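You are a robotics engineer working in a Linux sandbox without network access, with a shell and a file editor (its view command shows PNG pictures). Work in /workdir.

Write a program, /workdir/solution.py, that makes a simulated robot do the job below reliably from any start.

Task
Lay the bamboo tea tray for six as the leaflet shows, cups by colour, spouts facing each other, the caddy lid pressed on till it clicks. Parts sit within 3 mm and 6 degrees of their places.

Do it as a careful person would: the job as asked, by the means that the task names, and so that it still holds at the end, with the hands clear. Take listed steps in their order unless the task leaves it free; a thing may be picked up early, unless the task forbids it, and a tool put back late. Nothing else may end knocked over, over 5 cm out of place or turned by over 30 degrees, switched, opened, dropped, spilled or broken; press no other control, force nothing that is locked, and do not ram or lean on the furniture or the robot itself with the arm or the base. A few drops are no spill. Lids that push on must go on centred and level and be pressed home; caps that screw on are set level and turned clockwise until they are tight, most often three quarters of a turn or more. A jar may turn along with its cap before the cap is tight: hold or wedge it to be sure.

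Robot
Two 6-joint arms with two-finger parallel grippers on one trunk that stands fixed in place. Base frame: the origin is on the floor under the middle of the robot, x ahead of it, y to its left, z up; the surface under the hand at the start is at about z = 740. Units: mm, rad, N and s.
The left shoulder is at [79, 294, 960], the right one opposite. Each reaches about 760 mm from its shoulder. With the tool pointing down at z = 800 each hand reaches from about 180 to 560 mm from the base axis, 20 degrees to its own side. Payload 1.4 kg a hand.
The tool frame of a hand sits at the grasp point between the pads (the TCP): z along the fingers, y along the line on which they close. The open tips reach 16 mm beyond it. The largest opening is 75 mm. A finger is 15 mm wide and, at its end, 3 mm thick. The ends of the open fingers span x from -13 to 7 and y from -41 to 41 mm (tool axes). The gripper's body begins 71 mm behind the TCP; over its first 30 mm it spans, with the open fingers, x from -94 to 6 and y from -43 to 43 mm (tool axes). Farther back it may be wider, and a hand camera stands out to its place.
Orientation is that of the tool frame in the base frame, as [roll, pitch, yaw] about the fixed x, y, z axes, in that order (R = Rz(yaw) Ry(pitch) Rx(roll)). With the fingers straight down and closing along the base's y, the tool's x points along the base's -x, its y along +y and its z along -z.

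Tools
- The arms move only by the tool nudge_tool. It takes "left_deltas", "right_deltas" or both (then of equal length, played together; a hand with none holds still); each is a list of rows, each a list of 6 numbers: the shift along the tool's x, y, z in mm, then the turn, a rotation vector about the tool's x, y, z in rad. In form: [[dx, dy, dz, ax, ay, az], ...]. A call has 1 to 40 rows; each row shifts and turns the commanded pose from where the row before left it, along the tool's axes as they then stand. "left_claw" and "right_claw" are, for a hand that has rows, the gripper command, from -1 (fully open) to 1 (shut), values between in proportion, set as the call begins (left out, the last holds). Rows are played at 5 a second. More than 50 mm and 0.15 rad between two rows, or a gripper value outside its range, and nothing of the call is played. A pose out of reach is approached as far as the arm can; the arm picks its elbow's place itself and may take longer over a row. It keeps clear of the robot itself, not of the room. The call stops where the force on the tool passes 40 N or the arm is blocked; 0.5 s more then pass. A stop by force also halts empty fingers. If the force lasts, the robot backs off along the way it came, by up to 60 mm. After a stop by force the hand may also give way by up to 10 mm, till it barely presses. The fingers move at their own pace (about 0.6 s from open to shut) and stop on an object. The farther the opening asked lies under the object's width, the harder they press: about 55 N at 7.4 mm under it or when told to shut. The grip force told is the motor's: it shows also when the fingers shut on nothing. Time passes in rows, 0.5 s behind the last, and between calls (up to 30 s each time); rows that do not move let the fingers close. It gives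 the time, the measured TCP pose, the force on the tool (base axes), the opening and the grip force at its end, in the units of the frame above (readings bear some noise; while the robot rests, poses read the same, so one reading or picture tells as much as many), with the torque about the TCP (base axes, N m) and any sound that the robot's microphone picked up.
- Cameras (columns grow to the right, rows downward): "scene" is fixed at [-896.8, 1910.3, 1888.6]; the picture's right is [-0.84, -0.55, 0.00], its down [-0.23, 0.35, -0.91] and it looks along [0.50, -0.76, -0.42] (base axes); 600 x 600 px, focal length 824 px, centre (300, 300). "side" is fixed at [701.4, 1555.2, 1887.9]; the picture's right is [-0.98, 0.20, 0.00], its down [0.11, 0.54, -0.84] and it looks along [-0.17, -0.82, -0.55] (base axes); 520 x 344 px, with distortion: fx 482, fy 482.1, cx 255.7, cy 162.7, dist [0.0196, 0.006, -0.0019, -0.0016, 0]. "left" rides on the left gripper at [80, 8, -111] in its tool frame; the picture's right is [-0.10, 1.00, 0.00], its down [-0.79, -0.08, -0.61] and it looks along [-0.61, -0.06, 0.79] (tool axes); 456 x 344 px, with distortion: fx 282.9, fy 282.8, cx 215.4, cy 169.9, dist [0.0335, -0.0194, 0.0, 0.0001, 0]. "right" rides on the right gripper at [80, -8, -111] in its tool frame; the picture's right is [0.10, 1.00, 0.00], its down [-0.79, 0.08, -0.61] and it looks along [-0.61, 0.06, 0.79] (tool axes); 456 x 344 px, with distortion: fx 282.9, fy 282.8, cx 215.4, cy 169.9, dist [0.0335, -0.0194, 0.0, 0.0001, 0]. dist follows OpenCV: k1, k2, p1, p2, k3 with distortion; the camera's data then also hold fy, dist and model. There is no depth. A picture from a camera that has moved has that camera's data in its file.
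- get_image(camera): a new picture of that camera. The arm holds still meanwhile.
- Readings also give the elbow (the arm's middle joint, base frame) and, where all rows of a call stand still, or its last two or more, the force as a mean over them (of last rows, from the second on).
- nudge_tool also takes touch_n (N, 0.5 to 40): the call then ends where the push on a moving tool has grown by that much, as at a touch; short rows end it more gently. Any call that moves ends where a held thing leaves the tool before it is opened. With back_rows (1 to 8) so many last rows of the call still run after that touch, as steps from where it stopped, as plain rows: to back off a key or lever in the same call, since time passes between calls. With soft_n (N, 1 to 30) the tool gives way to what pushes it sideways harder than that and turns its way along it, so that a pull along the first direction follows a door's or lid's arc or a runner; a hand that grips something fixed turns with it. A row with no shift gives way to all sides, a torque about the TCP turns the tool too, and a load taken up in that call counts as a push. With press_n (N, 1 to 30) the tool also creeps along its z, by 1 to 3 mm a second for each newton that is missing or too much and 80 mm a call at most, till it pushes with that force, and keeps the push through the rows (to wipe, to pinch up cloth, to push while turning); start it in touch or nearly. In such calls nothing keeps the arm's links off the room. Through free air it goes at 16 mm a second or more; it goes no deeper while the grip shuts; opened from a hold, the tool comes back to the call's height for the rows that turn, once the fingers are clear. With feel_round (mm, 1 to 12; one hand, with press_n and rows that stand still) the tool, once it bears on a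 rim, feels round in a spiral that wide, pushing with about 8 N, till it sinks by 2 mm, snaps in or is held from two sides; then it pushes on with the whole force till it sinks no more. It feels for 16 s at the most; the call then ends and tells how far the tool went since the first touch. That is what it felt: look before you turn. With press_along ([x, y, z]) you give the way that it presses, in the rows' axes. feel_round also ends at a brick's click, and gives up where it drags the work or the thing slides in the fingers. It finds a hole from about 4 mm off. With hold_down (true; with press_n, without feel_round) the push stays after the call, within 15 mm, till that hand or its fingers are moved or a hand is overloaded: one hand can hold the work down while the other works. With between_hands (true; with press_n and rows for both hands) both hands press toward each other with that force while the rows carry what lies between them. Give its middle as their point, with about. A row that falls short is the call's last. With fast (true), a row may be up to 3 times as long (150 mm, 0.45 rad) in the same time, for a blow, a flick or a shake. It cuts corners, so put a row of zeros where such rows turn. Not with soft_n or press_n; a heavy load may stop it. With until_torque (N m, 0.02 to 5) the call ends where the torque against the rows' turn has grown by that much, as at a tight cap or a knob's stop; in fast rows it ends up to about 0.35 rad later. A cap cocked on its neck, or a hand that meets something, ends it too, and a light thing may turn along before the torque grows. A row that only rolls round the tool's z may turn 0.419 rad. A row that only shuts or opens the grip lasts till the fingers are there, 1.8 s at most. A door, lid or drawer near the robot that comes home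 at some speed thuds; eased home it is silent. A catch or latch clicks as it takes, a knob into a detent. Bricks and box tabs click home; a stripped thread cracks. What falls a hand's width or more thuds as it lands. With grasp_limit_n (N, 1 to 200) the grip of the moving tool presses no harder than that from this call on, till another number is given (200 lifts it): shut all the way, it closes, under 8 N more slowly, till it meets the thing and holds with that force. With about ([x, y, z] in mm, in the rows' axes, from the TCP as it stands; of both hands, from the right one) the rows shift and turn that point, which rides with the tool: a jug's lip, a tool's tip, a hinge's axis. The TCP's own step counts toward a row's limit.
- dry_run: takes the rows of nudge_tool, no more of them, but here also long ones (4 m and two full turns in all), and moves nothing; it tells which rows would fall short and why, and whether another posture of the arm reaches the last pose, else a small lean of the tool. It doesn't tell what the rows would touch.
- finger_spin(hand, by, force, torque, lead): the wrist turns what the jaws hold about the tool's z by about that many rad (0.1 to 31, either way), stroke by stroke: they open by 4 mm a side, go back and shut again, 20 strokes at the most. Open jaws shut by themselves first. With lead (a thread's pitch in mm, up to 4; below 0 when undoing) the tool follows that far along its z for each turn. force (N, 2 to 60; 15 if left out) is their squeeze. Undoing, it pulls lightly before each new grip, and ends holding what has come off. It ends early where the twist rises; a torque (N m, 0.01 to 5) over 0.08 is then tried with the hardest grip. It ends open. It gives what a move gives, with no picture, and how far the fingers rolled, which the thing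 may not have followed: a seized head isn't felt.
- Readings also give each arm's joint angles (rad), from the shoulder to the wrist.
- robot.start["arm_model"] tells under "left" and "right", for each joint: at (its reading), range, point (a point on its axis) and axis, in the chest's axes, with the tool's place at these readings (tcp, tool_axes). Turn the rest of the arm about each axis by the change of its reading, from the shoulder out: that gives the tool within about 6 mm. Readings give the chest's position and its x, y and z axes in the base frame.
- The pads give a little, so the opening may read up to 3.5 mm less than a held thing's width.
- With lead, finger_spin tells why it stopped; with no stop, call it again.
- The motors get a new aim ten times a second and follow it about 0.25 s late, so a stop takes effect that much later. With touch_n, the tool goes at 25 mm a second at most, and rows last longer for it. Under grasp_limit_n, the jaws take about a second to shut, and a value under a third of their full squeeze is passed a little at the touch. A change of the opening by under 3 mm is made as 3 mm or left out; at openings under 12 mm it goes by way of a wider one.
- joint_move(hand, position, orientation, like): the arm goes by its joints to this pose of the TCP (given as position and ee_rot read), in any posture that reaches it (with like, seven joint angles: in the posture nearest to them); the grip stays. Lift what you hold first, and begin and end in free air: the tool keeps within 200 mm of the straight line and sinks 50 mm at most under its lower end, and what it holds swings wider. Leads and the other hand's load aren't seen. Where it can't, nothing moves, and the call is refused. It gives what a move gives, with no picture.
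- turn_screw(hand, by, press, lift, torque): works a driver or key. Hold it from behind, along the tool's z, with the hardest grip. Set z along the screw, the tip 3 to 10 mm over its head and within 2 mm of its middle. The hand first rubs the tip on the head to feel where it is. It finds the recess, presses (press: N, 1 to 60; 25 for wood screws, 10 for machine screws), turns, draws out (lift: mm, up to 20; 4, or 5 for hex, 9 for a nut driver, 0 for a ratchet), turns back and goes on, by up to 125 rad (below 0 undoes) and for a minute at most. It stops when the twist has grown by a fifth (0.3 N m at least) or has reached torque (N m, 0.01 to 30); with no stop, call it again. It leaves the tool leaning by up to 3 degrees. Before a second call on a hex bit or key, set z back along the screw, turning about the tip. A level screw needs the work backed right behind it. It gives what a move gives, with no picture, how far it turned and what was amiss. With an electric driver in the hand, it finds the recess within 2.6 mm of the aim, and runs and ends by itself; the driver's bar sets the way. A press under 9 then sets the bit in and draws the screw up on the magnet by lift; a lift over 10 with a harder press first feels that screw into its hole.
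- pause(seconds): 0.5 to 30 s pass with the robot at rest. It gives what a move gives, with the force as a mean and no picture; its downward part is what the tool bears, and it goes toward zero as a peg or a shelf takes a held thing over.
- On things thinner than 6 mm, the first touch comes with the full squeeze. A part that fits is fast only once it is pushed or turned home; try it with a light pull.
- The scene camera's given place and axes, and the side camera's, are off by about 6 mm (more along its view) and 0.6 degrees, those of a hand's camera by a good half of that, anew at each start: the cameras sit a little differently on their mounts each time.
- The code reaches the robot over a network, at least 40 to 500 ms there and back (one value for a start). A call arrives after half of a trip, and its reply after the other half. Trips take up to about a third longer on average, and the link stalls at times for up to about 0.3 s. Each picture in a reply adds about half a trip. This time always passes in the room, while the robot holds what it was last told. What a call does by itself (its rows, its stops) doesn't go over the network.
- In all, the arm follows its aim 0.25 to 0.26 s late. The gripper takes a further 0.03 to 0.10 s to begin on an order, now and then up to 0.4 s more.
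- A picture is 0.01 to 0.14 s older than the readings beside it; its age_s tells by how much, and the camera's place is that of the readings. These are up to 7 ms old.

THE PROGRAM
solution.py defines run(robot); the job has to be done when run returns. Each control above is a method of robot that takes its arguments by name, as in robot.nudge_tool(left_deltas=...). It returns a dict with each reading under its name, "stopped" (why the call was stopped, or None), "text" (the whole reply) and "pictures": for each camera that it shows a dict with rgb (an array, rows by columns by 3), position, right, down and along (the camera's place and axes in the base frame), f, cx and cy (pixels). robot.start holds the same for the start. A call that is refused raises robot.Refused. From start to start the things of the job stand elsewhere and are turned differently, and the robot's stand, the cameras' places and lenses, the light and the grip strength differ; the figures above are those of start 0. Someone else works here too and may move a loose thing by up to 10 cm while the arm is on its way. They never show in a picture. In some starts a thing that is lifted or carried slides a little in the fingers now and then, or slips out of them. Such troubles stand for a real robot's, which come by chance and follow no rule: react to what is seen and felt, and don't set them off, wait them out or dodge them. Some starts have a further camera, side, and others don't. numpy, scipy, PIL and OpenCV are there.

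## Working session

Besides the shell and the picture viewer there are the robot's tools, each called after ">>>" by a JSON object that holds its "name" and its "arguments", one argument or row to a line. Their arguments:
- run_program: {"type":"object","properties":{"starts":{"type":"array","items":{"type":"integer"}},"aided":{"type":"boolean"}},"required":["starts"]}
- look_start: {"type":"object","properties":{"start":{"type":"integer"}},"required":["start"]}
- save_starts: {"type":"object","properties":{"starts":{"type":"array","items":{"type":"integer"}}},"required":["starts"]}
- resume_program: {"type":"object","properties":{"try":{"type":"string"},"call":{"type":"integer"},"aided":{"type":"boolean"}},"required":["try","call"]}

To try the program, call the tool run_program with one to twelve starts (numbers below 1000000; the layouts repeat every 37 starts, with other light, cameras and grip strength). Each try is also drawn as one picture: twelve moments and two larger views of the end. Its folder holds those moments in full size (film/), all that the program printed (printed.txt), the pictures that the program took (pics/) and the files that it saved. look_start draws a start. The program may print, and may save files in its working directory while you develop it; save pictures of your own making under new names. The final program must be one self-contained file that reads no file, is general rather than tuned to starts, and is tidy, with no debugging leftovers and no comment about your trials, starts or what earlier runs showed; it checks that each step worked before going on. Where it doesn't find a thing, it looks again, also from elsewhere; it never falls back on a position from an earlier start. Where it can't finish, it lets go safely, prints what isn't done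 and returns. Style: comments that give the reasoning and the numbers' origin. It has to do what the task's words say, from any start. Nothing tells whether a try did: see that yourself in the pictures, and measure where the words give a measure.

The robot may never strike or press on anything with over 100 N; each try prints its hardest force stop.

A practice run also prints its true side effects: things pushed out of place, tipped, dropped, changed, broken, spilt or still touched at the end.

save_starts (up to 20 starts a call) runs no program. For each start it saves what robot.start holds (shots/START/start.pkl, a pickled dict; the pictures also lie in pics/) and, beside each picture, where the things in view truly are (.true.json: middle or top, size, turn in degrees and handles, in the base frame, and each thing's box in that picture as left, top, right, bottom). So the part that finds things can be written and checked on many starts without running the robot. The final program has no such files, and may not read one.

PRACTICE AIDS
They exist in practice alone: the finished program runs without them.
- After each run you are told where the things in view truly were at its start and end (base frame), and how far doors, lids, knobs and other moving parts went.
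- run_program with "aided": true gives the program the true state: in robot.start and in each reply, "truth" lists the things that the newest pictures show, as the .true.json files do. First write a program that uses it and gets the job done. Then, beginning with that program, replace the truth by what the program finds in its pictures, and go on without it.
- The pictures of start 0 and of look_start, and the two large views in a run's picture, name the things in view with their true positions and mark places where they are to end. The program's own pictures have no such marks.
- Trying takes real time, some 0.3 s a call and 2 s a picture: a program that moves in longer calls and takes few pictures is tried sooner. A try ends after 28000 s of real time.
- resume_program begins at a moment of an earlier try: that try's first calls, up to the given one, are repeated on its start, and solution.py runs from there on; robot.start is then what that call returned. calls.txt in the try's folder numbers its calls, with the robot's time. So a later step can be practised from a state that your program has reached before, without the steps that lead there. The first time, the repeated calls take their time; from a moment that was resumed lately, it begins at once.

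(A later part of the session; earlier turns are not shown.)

```bash
cd /workdir && wc -l src/*.py && cat src/10_geometry.py src/20_arm.py
```

```text
  103 src/10_geometry.py
  206 src/20_arm.py
  202 src/30_shapes.py
   65 src/35_parts.py
  239 src/40_seeing.py
  114 src/50_calibrating.py
  149 src/55_finding.py
  105 src/60_room.py
   61 src/65_planning.py
 1244 total
import functools
import itertools
import math
from collections import namedtuple

import cv2
import numpy as np

# ---------------------------------------------------------------------------
# Geometry. Poses are 4x4 matrices in the base frame; units are mm and rad.
# ---------------------------------------------------------------------------

TABLE = 740.0
UP = np.array([0.0, 0.0, 1.0])


def rot(vector):
    return cv2.Rodrigues(np.asarray(vector, float))[0]


def turn_of(matrix):
    """Rotation vector of a rotation matrix (exact for small turns too)."""
    sine = 0.5 * np.array([matrix[2, 1] - matrix[1, 2], matrix[0, 2] - matrix[2, 0],
                           matrix[1, 0] - matrix[0, 1]])
    size = np.linalg.norm(sine)
    angle = math.atan2(size, 0.5 * (np.trace(matrix) - 1))
    if angle > 3.0:
        return cv2.Rodrigues(np.ascontiguousarray(matrix))[0].ravel()
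    return sine * (angle / size if size > 1e-12 else 1.0)


def rpy(roll, pitch, yaw):
    return rot([0, 0, yaw]) @ rot([0, pitch, 0]) @ rot([roll, 0, 0])


def pose(place=(0, 0, 0), axes=None):
    result = np.eye(4)
    result[:3, 3] = place
    if axes is not None:
        result[:3, :3] = axes
    return result


def upright(place, yaw=0.0):
    return pose(place, rot([0, 0, yaw]))


def inverse(a):
    return pose(-a[:3, 3] @ a[:3, :3], a[:3, :3].T)


def apply(a, points):
    return np.asarray(points, float) @ a[:3, :3].T + a[:3, 3]


def shifted(a, shift):
    return pose(a[:3, 3] + shift, a[:3, :3])


def blend(a, b, share):
    turn = turn_of(a[:3, :3].T @ b[:3, :3])
    return pose(a[:3, 3] + share * (b[:3, 3] - a[:3, 3]), a[:3, :3] @ rot(share * turn))


def yaw_of(a):
    return math.atan2(a[1, 0], a[0, 0])


def lean_of(a):
    return math.acos(min(1.0, a[2, 2]))


def wrap(angle):
    return (angle + math.pi) % (2 * math.pi) - math.pi


def flat_distance(a, b):
    return math.hypot(a[0, 3] - b[0, 3], a[1, 3] - b[1, 3])


def tool_pose(place, heading, tilt):
    """Fingers down, the camera looking along `heading`, tips tilted forward by `tilt`."""
    return pose(place, rpy(0, -tilt, heading) @ np.diag([-1.0, 1.0, -1.0]))


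def circle(count):
    angles = np.arange(count) * 2 * math.pi / count
    return np.stack([np.cos(angles), np.sin(angles), 0 * angles], 1)


class Unknown:
    """A vector that is estimated from pictures, with its prior mean and spread."""

    def __init__(self, spread):
        self.spread = np.array(spread, float)
        self.value = np.zeros(len(spread))
        self.mean = np.zeros(len(spread))


class Trouble(Exception):
    """A step did not go as planned; the caller looks again and retries."""


# ---------------------------------------------------------------------------
# The arms. Joint vectors are (azimuth, shoulder, elbow, pitch, side, roll).
# ---------------------------------------------------------------------------

# Link lengths, from robot.start["arm_model"].
SHOULDER_OUT, UPPER_ARM, FOREARM, WRIST_LINK, FOREARM_KINK = 20.0, 264.0, 252.2, 74.0, 0.24
WRIST_IN_TOOL = np.array([-44.0, 0.0, -166.3])
# The joints' ranges, less a margin for their zero errors and for friction.
JOINT_LOW = np.array([-2.0, -1.0, 0.58, -1.40, -1.30, -1.90])
JOINT_HIGH = np.array([2.0, 1.9, 2.90, 1.44, 1.30, 1.90])
# How far a joint's command leads before friction lets it move, measured with
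# slow steps to and fro. The shoulder's share grows with the load on it.
FRICTION = np.array([0.0030, 0.0155, 0.0080, 0.0065, 0.0065, 0.0065])
# The azimuth also has this much play to either side of its reading (seen in pictures).
BACKLASH = 0.0028
# A joint is only turned back for more than this; less is within its scatter.
DEAD_BAND = np.array([0.0008, 0.003, 0.005, 0.005, 0.004, 0.006])
# What the readings leave out, as means and spreads over calibrations of both arms:
# six zero errors, the sag of shoulder, elbow and wrist, the base's shift and lean.
ERROR_MEAN = np.array([0, 0.008, -0.003, 0.016, 0.004, 0, 0.004, 0.035, 0.011, -0.008, -2.2, 0, -2.6, 0, -0.0145])
ERROR_SPREAD = [0.003, 0.007, 0.003, 0.035, 0.025, 0.045, 0.004, 0.018, 0.003, 0.003, 1, 1.5, 1.5, 0.003, 0.006]
OPENING = 75.0


class Arm:
    """One arm: its kinematics, their calibration, and moves that allow for friction."""

    def __init__(self, robot, name):
        self.robot, self.name = robot, name
        self.sign = 1 if name == "left" else -1
        self.base = np.array([60.0, 300.0 * self.sign, 960.0])
        # The camera's place in the tool frame, as the robot reports it.
        self.told_mount = pose([80.4, 7.9 * self.sign, -110.75 - 0.85 * self.sign],
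                               rpy(-0.6587, 0, math.pi / 2 + 0.0976 * self.sign))
        self.mount_error = Unknown([3.0, 2.5, 3.5, 0.004, 0.004, 0.004])
        self.joint_error = Unknown(ERROR_SPREAD)
        self.local_error = np.zeros(6)  # what the latest picture added to these
        self.lead = np.zeros(6)  # command minus reading, joint by joint
        self.table_colour = None  # as this hand's camera renders it
        self.heard = ""
        self.take_reading(robot.start, None)

    def forward(self, q):
        azimuth, shoulder, elbow, pitch, side, roll = q
        upper = math.pi / 2 - shoulder
        fore = upper - elbow + FOREARM_KINK
        tilt = math.pi - shoulder - elbow - pitch
        out = (SHOULDER_OUT + UPPER_ARM * math.cos(upper) + FOREARM * math.cos(fore)
               + WRIST_LINK * math.sin(tilt))
        up = UPPER_ARM * math.sin(upper) + FOREARM * math.sin(fore) - WRIST_LINK * math.cos(tilt)
        axes = (rot([0, 0, azimuth]) @ rot([0, -tilt, 0]) @ rot([side, 0, 0])
                @ rot([0, 0, -roll])) * [-1, 1, -1]
        wrist = self.base + [out * math.cos(azimuth), out * math.sin(azimuth), up]
        return pose(wrist - axes @ WRIST_IN_TOOL, axes)

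    def joints(self, tool):
        """Inverse kinematics; beyond the reach the elbow comes out straight."""
        x, y, z = tool[:3, 3] + tool[:3, :3] @ WRIST_IN_TOOL - self.base
        azimuth = math.atan2(y, x)
        cos, sin = math.cos(azimuth), math.sin(azimuth)
        (bx, by, bz), (fx, fy, fz) = tool[:3, 0], tool[:3, 2]
        side = math.asin(max(-1.0, min(1.0, fy * cos - fx * sin)))
        tilt = math.atan2(fx * cos + fy * sin, -fz)
        out = math.hypot(x, y) - WRIST_LINK * math.sin(tilt) - SHOULDER_OUT
        up = z + WRIST_LINK * math.cos(tilt)
        bend = math.acos(max(-1.0, min(1.0, (out * out + up * up - UPPER_ARM ** 2 - FOREARM ** 2)
                                       / (2 * UPPER_ARM * FOREARM))))
        shoulder = math.pi / 2 - math.atan2(up, out) - math.atan2(
            FOREARM * math.sin(bend), UPPER_ARM + FOREARM * math.cos(bend))
        elbow = bend + FOREARM_KINK
        ahead = -(bx * cos + by * sin) * math.cos(tilt) - bz * math.sin(tilt)
        roll = math.atan2((by * cos - bx * sin) / max(math.cos(side), 1e-6), ahead)
        return np.array([azimuth, shoulder, elbow, math.pi - tilt - shoulder - elbow, side, roll])

    def reaches(self, tool, margin=0.0):
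        q = self.joints(inverse(self.footing()) @ tool)
        return bool(np.all(q > JOINT_LOW + margin) and np.all(q < JOINT_HIGH - margin))

    def error_at(self, q):
        """True joint angles minus read ones: zero errors, and sag in step with the weight's lever."""
        error = ERROR_MEAN + self.joint_error.value
        fore = math.sin(q[1] + q[2] - FOREARM_KINK)
        hand = math.sin(q[1] + q[2] + q[3])
        loads = [math.sin(q[1]) + 0.6 * fore + 0.2 * hand - 1.0, fore + 0.3 * hand - 1.0,
                 hand - 0.3, math.sin(q[4])]
        return error[:6] + np.concatenate([[-0.3 * error[4]], error[6:10] * loads, [0]])

    def footing(self):
        """The error of the arm's base. The wrist's zero errors hardly move the tips of
        a hand in its usual posture: each comes with a shift that makes up for it."""
        error = ERROR_MEAN + self.joint_error.value
        lean = rot([error[13], error[14], 0])
        shift = error[10:13] + [229 * error[3], -43 * error[4] - 25 * error[5], 0]
        return pose(self.base + shift - lean @ self.base, lean)

    def mount(self):
        error = self.mount_error.value
        return pose(self.told_mount[:3, 3] + error[:3], rot(error[3:]) @ self.told_mount[:3, :3])

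    def tool_at(self, q, local_error):
        return self.footing() @ self.forward(q + self.error_at(q) + local_error)

    def tool(self):
        """Where the tool truly is, as far as is known."""
        return self.tool_at(self.q, self.local_error)

    def reading_for(self, tool):
        true = self.joints(inverse(self.footing()) @ tool) - self.local_error
        return true - self.error_at(true - self.error_at(true))

    def take_reading(self, reply, came_from):
        """Note a reply; within its play the azimuth stays toward where it `came_from`."""
        self.q = self.joints(pose(reply[self.name + "_position"], rpy(*reply[self.name + "_ee_rot"])))
        if came_from is not None:
            self.q[0] += np.clip(came_from - self.q[0], -BACKLASH, BACKLASH)
        self.width = reply[self.name + "_width"]
        self.force = np.array(reply[self.name + "_wrist_force"])

    def friction(self, q):
        band = FRICTION.copy()
        band[0] += BACKLASH
        band[1] *= 0.6 + 0.7 * math.sin(max(q[1], 0.0))
        return band

    def play(self, commands, start, **options):
        """Send commanded joint vectors as rows; `start` is the command as it stands."""
        rows, last, azimuth = [], self.forward(start), self.q[0]
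        for command in commands:
            # Drawn along on a longer leash than the true one, this ends on the side the joint came from.
            azimuth = np.clip(azimuth, command[0] - 0.012, command[0] + 0.012)
            goal = self.forward(command)
            step = inverse(last) @ goal
            parts = 1 + int(max(np.linalg.norm(step[:3, 3]) / 49, np.linalg.norm(turn_of(step[:3, :3])) / 0.147))
            for between in [blend(last, goal, (i + 1) / parts) for i in range(parts)]:
                step = inverse(last) @ between
                rows.append([*step[:3, 3].tolist(), *turn_of(step[:3, :3]).tolist()])
                last = between
        options = {self.name + "_claw" if key == "claw" else key: value for key, value in options.items()}
        for first in range(0, len(rows), 40):
            reply = self.robot.nudge_tool(**{self.name + "_deltas": rows[first:first + 40]}, **options)
            self.take_reading(reply, azimuth)
            self.heard = reply["text"]
            if reply["stopped"] or "out of reach" in reply["text"]:
                return False
        return True

    def follow(self, tools, touching=False, **options):
        """Move through these tool poses, one row each; False if the robot stopped early.

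        Each joint's command leads by its friction in the way the joint is to go.
        When `touching`, the lead beyond friction is a spring's load against the
        thing touched, and is kept so that the next move takes it off again."""
        before, start = self.q, self.q + self.lead
        lead, anchor, commands = self.lead, self.q, []
        for tool in tools:
            goal = self.reading_for(tool)
            band = self.friction(goal)
            moving = np.abs(goal - anchor) > DEAD_BAND
            lead = np.where(moving, np.sign(goal - anchor) * band, np.clip(lead, -band, band))
            anchor = np.where(moving, goal, anchor)
            commands.append(goal + lead)
        completed = self.play(commands, start, **options)
        if not completed:
            self.lead = np.zeros(6)
        elif touching:
            self.lead = commands[-1] - self.q
        else:
            went_along = (self.q - before) * np.sign(lead) > 0.004
            self.lead = np.where(went_along, lead, np.clip(commands[-1] - self.q, -band, band))
        return completed

    def glide(self, waypoints, pace=40.0, **options):
        """Move along straight pieces through the waypoints, easing off at the end."""
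        tools, last = [], self.tool()
        for goal in waypoints:
            turn = np.linalg.norm(turn_of(last[:3, :3].T @ goal[:3, :3]))
            length = max(np.linalg.norm(goal[:3, 3] - last[:3, 3]), 320 * turn)
            parts = 1 + int(length / pace)
            tools += [blend(last, goal, (i + 1) / parts) for i in range(parts)]
            if goal is waypoints[-1] and length / parts > 8:
                tools.insert(-1, blend(last, goal, 1 - 0.2 / parts))
            last = goal
        return self.follow(tools, **options)

    def settle(self, goal, within, tries=4):
        """Creep to a pose until the readings are `within` mm of it sideways."""
        for _ in range(tries):
            now = self.tool()
            miss = goal[:3, 3] - now[:3, 3]
            if (math.hypot(miss[0], miss[1]) < within and abs(miss[2]) < 1.5 * within
                    and np.linalg.norm(turn_of(now[:3, :3].T @ goal[:3, :3])) < 0.015):
                return True
            self.glide([goal], pace=15)
        return False

    def grip(self, width, rows=2, **options):
        """Set the fingers' opening with the arm's command at rest."""
        command = self.q + self.lead
        self.play([command] * rows, command, claw=claw_for(width), **options)
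        self.lead = command - self.q


def claw_for(width):
    return float(np.clip(1 - 2 * width / OPENING, -1, 1))
```

```bash
cd /workdir && cat src/30_shapes.py src/35_parts.py
```

```text
# ---------------------------------------------------------------------------
# Shapes. Each tells which of its edges an eye can see (points and directions,
# in its own frame) and which points it hides from that eye.
# ---------------------------------------------------------------------------

def strokes(corners, spacing):
    """Points and directions along a polyline."""
    points, directions = [], []
    for a, b in zip(corners, corners[1:]):
        length = np.linalg.norm(b - a)
        count = max(1, round(length / spacing))
        points.append(a + (np.arange(count)[:, None] + 0.5) / count * (b - a))
        directions.append(np.tile((b - a) / length, (count, 1)))
    return np.vstack(points), np.vstack(directions)


class Turned:
    """A body of revolution, with tubes for a spout or a handle.

    The profile lists (radius, height) from the middle of the bottom, up the
    outside and down the inside. `marks` are its corners that show as lines
    even against the body itself. A tube lists (x, height, radius)."""

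    signed = False

    def __init__(self, profile, marks=(), tubes=()):
        self.profile, self.marks = np.array(profile, float), list(marks)
        self.tubes = [np.array(tube, float) for tube in tubes]
        step = np.diff(self.profile, axis=0)
        self.normals = step[:, ::-1] * [1, -1] / np.linalg.norm(step, axis=1)[:, None]
        self.radius, self.height = self.profile.max(0)
        self.extent = max([self.radius] + [(abs(t[:, 0]) + t[:, 2]).max() for t in self.tubes])
        self.middle = UP * self.height / 2
        self.ball = math.hypot(self.extent, self.height / 2)
        beads = [strokes(tube, 4.0)[0] for tube in self.tubes]
        self.beads = np.vstack(beads) if beads else np.zeros((0, 3))
        # For keeping clear: upright cylinders (x, radius, height of the top or of the underside).
        r, z = self.profile.T
        wider = r[:, None] < r
        self.tops = np.array([(0, r[i], z[i]) for i in range(len(r)) if not (wider[i] & (z >= z[i] - 1)).any()]
                             + [(x, radius, height + radius) for x, height, radius in self.beads[::2]])
        self.undersides = np.array([(0, r[i], z[i]) for i in range(len(r)) if not (wider[i] & (z <= z[i])).any()]
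                                   + [(x, radius, height - radius) for x, height, radius in self.beads[::2]])

    def crossings(self, points, eye):
        """Where the lines from points (0) to the eye (1) cross the body; nan where they don't."""
        way = eye - points
        r0, z0 = self.profile[:-1].T
        dr, dz = np.diff(self.profile, axis=0).T
        dz = np.where(np.abs(dz) < 0.02, 0.02, dz)  # a flat face is taken as a very blunt cone
        there = r0 + (points[:, 2:] - z0) * dr / dz
        growth = way[:, 2:] * dr / dz
        a = (way[:, :2] ** 2).sum(1)[:, None] - growth ** 2
        b = (way[:, :2] * points[:, :2]).sum(1)[:, None] - there * growth
        c = (points[:, :2] ** 2).sum(1)[:, None] - there ** 2
        with np.errstate(invalid="ignore", divide="ignore"):
            root = np.sqrt(b * b - a * c)
            roots = np.stack([(root - b) / a, (-root - b) / a])
            share = (points[:, 2:] + roots * way[:, 2:] - z0) / dz
            return np.hstack(np.where((share >= 0) & (share <= 1), roots, np.nan))

    def hides(self, points, eye):
        hidden = (np.abs(self.crossings(points, eye) - 0.5) < 0.5).any(1)
        if self.tubes:
            way = eye - points
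            way /= np.linalg.norm(way, axis=1)[:, None]
            to_bead = self.beads[:, [0, 0, 1]] * [1, 0, 1] - points[:, None]
            along = np.maximum((to_bead * way[:, None]).sum(2), 0)
            hidden |= ((to_bead ** 2).sum(2) - along ** 2 < (0.9 * self.beads[:, 2]) ** 2).any(1)
        return hidden

    def edges(self, eye, spacing):
        (r, z), (nr, nz) = self.profile.T, self.normals.T
        out, bearing = max(math.hypot(eye[0], eye[1]), 1e-6), math.atan2(eye[1], eye[0])
        lift = nz * (eye[2] - z[:-1]) - nr * r[:-1]  # a face is seen where nr * out * cos + lift > 0
        points, directions, outward, marked = [], [], [], []
        for i in range(1, len(r) - 1):
            ring = circle(max(10, int(2 * math.pi * r[i] / spacing)))
            seen = np.outer(ring[:, :2] @ eye[:2], nr[i - 1:i + 1]) + lift[i - 1:i + 1] > 0
            ring = ring[seen.any(1) if i in self.marks else seen[:, 0] != seen[:, 1]]
            normal = self.normals[i - 1] + self.normals[i]
            normal /= np.linalg.norm(normal)
            points.append(ring * r[i] + UP * z[i])
            directions.append(ring[:, [1, 0, 2]] * [-1, 1, 0])
            outward.append(ring * normal[0] + UP * normal[1])
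            marked += [i in self.marks] * len(ring)
        for i in np.flatnonzero(np.abs(lift) < np.abs(nr) * out):
            half = math.acos(-lift[i] / (nr[i] * out))
            for angle in (bearing - half, bearing + half):
                spoke = np.array([math.cos(angle), math.sin(angle), 0])
                line, along = strokes(self.profile[i:i + 2] @ [spoke, UP], spacing)
                points.append(line)
                directions.append(along)
                outward.append(np.tile(spoke * nr[i] + UP * nz[i], (len(line), 1)))
                marked += [False] * len(line)
        for tube in self.tubes:
            line, along = strokes(tube, spacing)
            middle, along = line[:, [0, 0, 1]] * [1, 0, 1], along[:, [0, 0, 1]] * [1, 0, 1]
            across = np.cross(along, eye - middle)
            across /= np.linalg.norm(across, axis=1)[:, None]
            for side in (across, -across):
                points.append(middle + side * line[:, 2:])
                directions.append(along)
                outward.append(side)
                marked += [False] * len(line)
        points, directions = np.vstack(points), np.vstack(directions)
        clear = points + 0.15 * np.vstack(outward)
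        keep = ~self.hides(clear, eye) & (np.array(marked) | np.isnan(self.crossings(clear, eye)).all(1))
        return points[keep], directions[keep]


class Tray:
    """The tray; x runs to the leaflet's right and y to its far side.

    Its edges are signed: the brighter side lies to the left of their direction."""

    signed = True
    HALF = np.array([150.0, 138.0])
    RIM_WIDTH, RIM, DECK, FLOOR, SKIRT = 6.1, 24.9, 22.0, 16.2, 17.7
    # (x, y, radius) of the recesses: pot, pitcher, caddy, then the stands' middle and near row.
    RECESSES = np.array([(-84, 82, 22.45), (30, 82, 19.45), (115, 102, 22.45),
                         (-92, -15, 18.45), (0, -15, 18.45), (92, -15, 18.45),
                         (-92, -97, 18.45), (0, -97, 18.45), (92, -97, 18.45)])
    HOLDER = (118.0, 44.0)
    middle, ball = UP * 12, 205.0

    def hides(self, points, eye):
        share = (self.RIM - points[:, 2:]) / (eye[2] - points[:, 2:])
        through = (points + share * (eye - points))[:, :2]
        return (points[:, 2] < self.FLOOR - 4) & (np.abs(through) < self.HALF).all(1)

    def edges(self, eye, spacing):
        pieces = []
        for normal in circle(4).round():
            along = np.cross(normal, UP)
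            half, length = np.abs(normal[:2]) @ self.HALF, np.abs(along[:2]) @ self.HALF - 12
            # Of the dark rim's two walls the one turned to the eye shows its lower end.
            outer = normal * half + UP * (self.SKIRT if eye @ normal > half else self.RIM)
            inner = normal * (half - self.RIM_WIDTH) + UP * (
                self.DECK if eye @ normal < half - self.RIM_WIDTH else self.RIM)
            pieces.append(strokes([outer - length * along, outer + length * along], 2 * spacing))
            pieces.append(strokes([inner + length * along, inner - length * along], 2 * spacing))
        for x, y, radius in self.RECESSES:
            ring = circle(max(12, int(2 * math.pi * radius / spacing)))
            view = eye - [x, y, self.DECK]
            facing = ring @ view / np.linalg.norm(view)
            # The far wall is a dark crescent; the floor is brighter than the deck.
            for part, height, way in ((ring[facing < -0.3], self.DECK, 1), (ring[facing < -0.3], self.FLOOR, -1),
                                      (ring[facing > 0.05], self.DECK, -1)):
                pieces.append((part * radius + [x, y, height], way * np.cross(part, UP)))
        return np.vstack([p for p, _ in pieces]), np.vstack([d for _, d in pieces])


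class Fingers:
    """The black fingers as the hand's camera sees them, measured in its pictures.

    Rows are (x, y, z) in the tool frame, y counted from a finger's inner face."""

    signed = True
    BACK = np.array([(5.91, 2.87, 14), (5.81, 4.16, 7), (6.02, 5.3, 0), (5.07, 6.88, -6),
                     (7.78, 8.66, -20), (6.05, 17.08, -35), (6.71, 20.06, -44), (6, 24, -59)])
    FRONT = np.array([(-10.44, 0, 10), (-17.73, 0, 2), (-23.41, 0, -7), (-35.64, 1.19, -18),
                      (-45.68, 1.73, -30), (-60.46, 3.51, -42), (-94, 0, -58)])
    TIP = np.array([(5, 0, 16.6), (5, 2.4, 16.6)])

    def __init__(self, width):
        self.width = width

    def placed(self, points, side):
        return (points + [0, self.width / 2, 0]) * [1, side, 1]

    def edges(self, eye, spacing):
        pieces = []
        for side in (1, -1):
            pieces.append(strokes(self.placed(self.BACK[:-1], side)[::side], 4.0))
            pieces.append(strokes(self.placed(self.TIP, side)[::side], 1.0))
            if self.width > 30:
                pieces.append(strokes(self.placed(self.FRONT[:-1], side)[::-side], 4.0))
        return np.vstack([p for p, _ in pieces]), np.vstack([d for _, d in pieces])

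    def balls(self):
        """Spheres (x, y, z, radius) that cover both fingers."""
        balls = []
        for z in (15, 10, 3, -6, -17, -30, -44, -58):
            thickness = np.interp(-z, -self.BACK[:, 2], self.BACK[:, 1])
            front, radius = np.interp(-z, [-16, *-self.FRONT[:, 2]], [-5, *self.FRONT[:, 0]]), thickness / 2
            count = 2 + int((6 - front) / max(8, thickness))
            for share in np.linspace(0, 1, count):
                size = max(1.5, radius * (1 - 0.6 * share))  # the fingers thin out toward their front edge
                balls += [(6 - size + share * (front - 6 + 2 * size), side * (self.width / 2 + size), z, size)
                          for side in (1, -1)]
        return np.array(balls)

    def slabs(self):
        """Convex slices that together fill both fingers."""
        levels = [np.vstack([self.TIP, (-4, 0, 15)])]
        for x, y, z in self.BACK[1:]:
            front = np.interp(-z, -self.FRONT[:, 2], self.FRONT[:, 0])
            levels.append(np.array([(x, y, z), (x, 0, z), (front, 0, z)]))
        return [self.placed(np.vstack(pair), side) for pair in zip(levels, levels[1:]) for side in (1, -1)]


# ---------------------------------------------------------------------------
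# The tea set. Its sizes were fitted to its edges in close pictures from all sides.
# ---------------------------------------------------------------------------

TEAPOT = Turned([(0, 0), (20.2, 0), (20.4, 5), (24.6, 9.2), (28.8, 17.1), (29.4, 28), (29.8, 40.9), (28.6, 52.8),
                 (25, 61.9), (20.7, 61.3), (21, 54), (25, 35), (20, 10), (0, 8)], marks=[9],
                tubes=[[(-28.1, 49.7, 3.5), (-44.6, 52.4, 3.5), (-51.1, 49.5, 3.5), (-54, 42.9, 3.4),
                        (-53.8, 32.1, 3.3), (-49.7, 26, 3.4), (-44.1, 24, 3.4), (-29.1, 21.5, 3.4)],
                       [(30, 28.8, 6), (42.9, 38.1, 5), (49.8, 55.3, 3.5)]])
INFUSER = Turned([(0, 0), (18.7, 0), (19.5, 42), (24.4, 42.6), (24.5, 44.3), (18.5, 44.3), (18, 1), (0, 1)],
                 marks=[4, 5])
TEAPOT_LID = Turned([(0, 0), (15.8, 0), (15.9, 7.4), (24.9, 7.4), (24.9, 9.8), (17.1, 14), (4.5, 17.1), (4.5, 20.1),
                     (7.4, 22.1), (7.3, 28.1), (5, 30.7), (0, 31.1)])
PITCHER = Turned([(0, 0), (17.5, 0), (17.5, 6.1), (24.7, 9.8), (26.8, 16.3), (26.8, 38), (27.1, 58), (24, 58),
                  (24, 18), (0, 10)], marks=[7],
                 tubes=[[(-25, 48.8, 2.7), (-38.8, 49.9, 2.8), (-45.4, 46.6, 2.8), (-46.1, 35.9, 3.1),
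                         (-44.6, 27.2, 3.1), (-38.2, 23.1, 2.7), (-26, 22.2, 2.7)],
                        [(25.9, 40.1, 3.9), (38.8, 55.4, 3.2)]])
STRAINER = Turned([(0, 0), (15.9, 0), (20.8, 4), (22.7, 9), (28.1, 9), (28.4, 18.3), (27.4, 18.3), (27.4, 10.1),
                   (21.5, 10.1), (19.5, 4.1), (15, 1.1), (0, 1)], marks=[5])
CADDY = Turned([(0, 0), (21, 0), (21.8, 33.5), (21.7, 45.7), (21.7, 54), (19.2, 54), (19.1, 63.8), (18.4, 63.8),
                (18.4, 2), (0, 2)], marks=[2, 3, 7])
CADDY_LID = Turned([(0, 0), (22.7, 0), (23, 13.1), (20.9, 14.5), (0, 14.5)])
BRUSH = Turned([(0, 0), (7.7, 0), (7.7, 42.7), (8.1, 43), (8.1, 49.4), (7.6, 49.7), (10.6, 70.8), (7.7, 80.6),
                (3.4, 84.4), (0, 85.9)], marks=[3, 4])
BRUSH_STAND = Turned([(0, 0), (23.8, 0), (23.8, 4.3), (13.7, 4.3), (13.8, 21.2), (9.7, 21.2), (9.7, 5), (0, 5)])
HOLDER = Turned([(0, 0), (12.45, 0), (12.45, 15.3), (8.55, 15.3), (8.55, 0.5), (0, 0.5)], marks=[3])
STAND = Turned([(0, 0), (16.7, 0), (16.7, 7), (27.8, 7.7), (28, 15.8), (14.9, 15.3), (14, 12), (0, 12)], marks=[5])
CUP = Turned([(0, 0), (11.6, 0), (12.4, 7.4), (17.8, 11.2), (22.5, 14), (23.5, 32.1), (25, 35.6), (23.4, 36.9),
              (22.3, 36), (21, 16), (14, 11), (0, 10)])

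# Colours against the table's, as logarithms: red over green, blue over green, brightness.
# Means and spreads over pictures in different light.
COLOURS = {
    "table": ((0.0, 0.0, -0.05), (0.025, 0.04, 0.3)),
    "bamboo": ((0.08, -0.15, -0.1), (0.035, 0.07, 0.3)),
    "walnut": ((0.08, 0.06, -0.75), (0.05, 0.065, 0.25)),
    "clay": ((0.26, 0.04, -0.6), (0.07, 0.06, 0.45)),
    "grey": ((-0.14, 0.18, -0.2), (0.03, 0.05, 0.45)),
    "green": ((-0.43, -0.02, -0.5), (0.12, 0.08, 0.35)),
    "blue": ((-0.32, 0.55, -0.66), (0.14, 0.15, 0.35)),
    "red": ((0.72, 0.0, -0.9), (0.17, 0.1, 0.4)),
    "gold": ((0.08, -0.53, -0.35), (0.07, 0.13, 0.35)),
}

# discs: level cuts (height, radius) through the part that show its colour from any side.
# tips, width: how high above its foot the fingertips go, and how wide it is in the grip.
Kind = namedtuple("Kind", "shape colour count discs tips width")
KINDS = {
    "teapot": Kind(TEAPOT, "clay", 1, [(12, 26), (58, 25)], 28, 59.5),
    "infuser": Kind(INFUSER, "grey", 1, [(44, 24)], 38, 49),
    "teapot lid": Kind(TEAPOT_LID, "clay", 1, [(11, 25)], 19.5, 14.5),
    "pitcher": Kind(PITCHER, "grey", 1, [(12, 25), (57, 25)], 38, 54),
    "strainer": Kind(STRAINER, "grey", 1, [(15, 28)], 9.5, 56.5),
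    "caddy": Kind(CADDY, "red", 1, [(2, 21), (63, 19)], 36, 43.5),
    "caddy lid": Kind(CADDY_LID, "gold", 1, [(8, 22)], 3.5, 45.5),
    "brush": Kind(BRUSH, None, 1, [], 34, 18),
    "brush stand": Kind(BRUSH_STAND, "walnut", 1, [(4, 23)], 8, 27.5),
    "stand": Kind(STAND, "walnut", 6, [(13, 28)], 7.3, 56),
    "green cup": Kind(CUP, "green", 2, [(14, 21), (35, 24)], 24, 50),
    "white cup": Kind(CUP, "grey", 2, [(14, 21), (35, 24)], 24, 50),
    "blue cup": Kind(CUP, "blue", 2, [(14, 21), (35, 24)], 24, 50),
}
```

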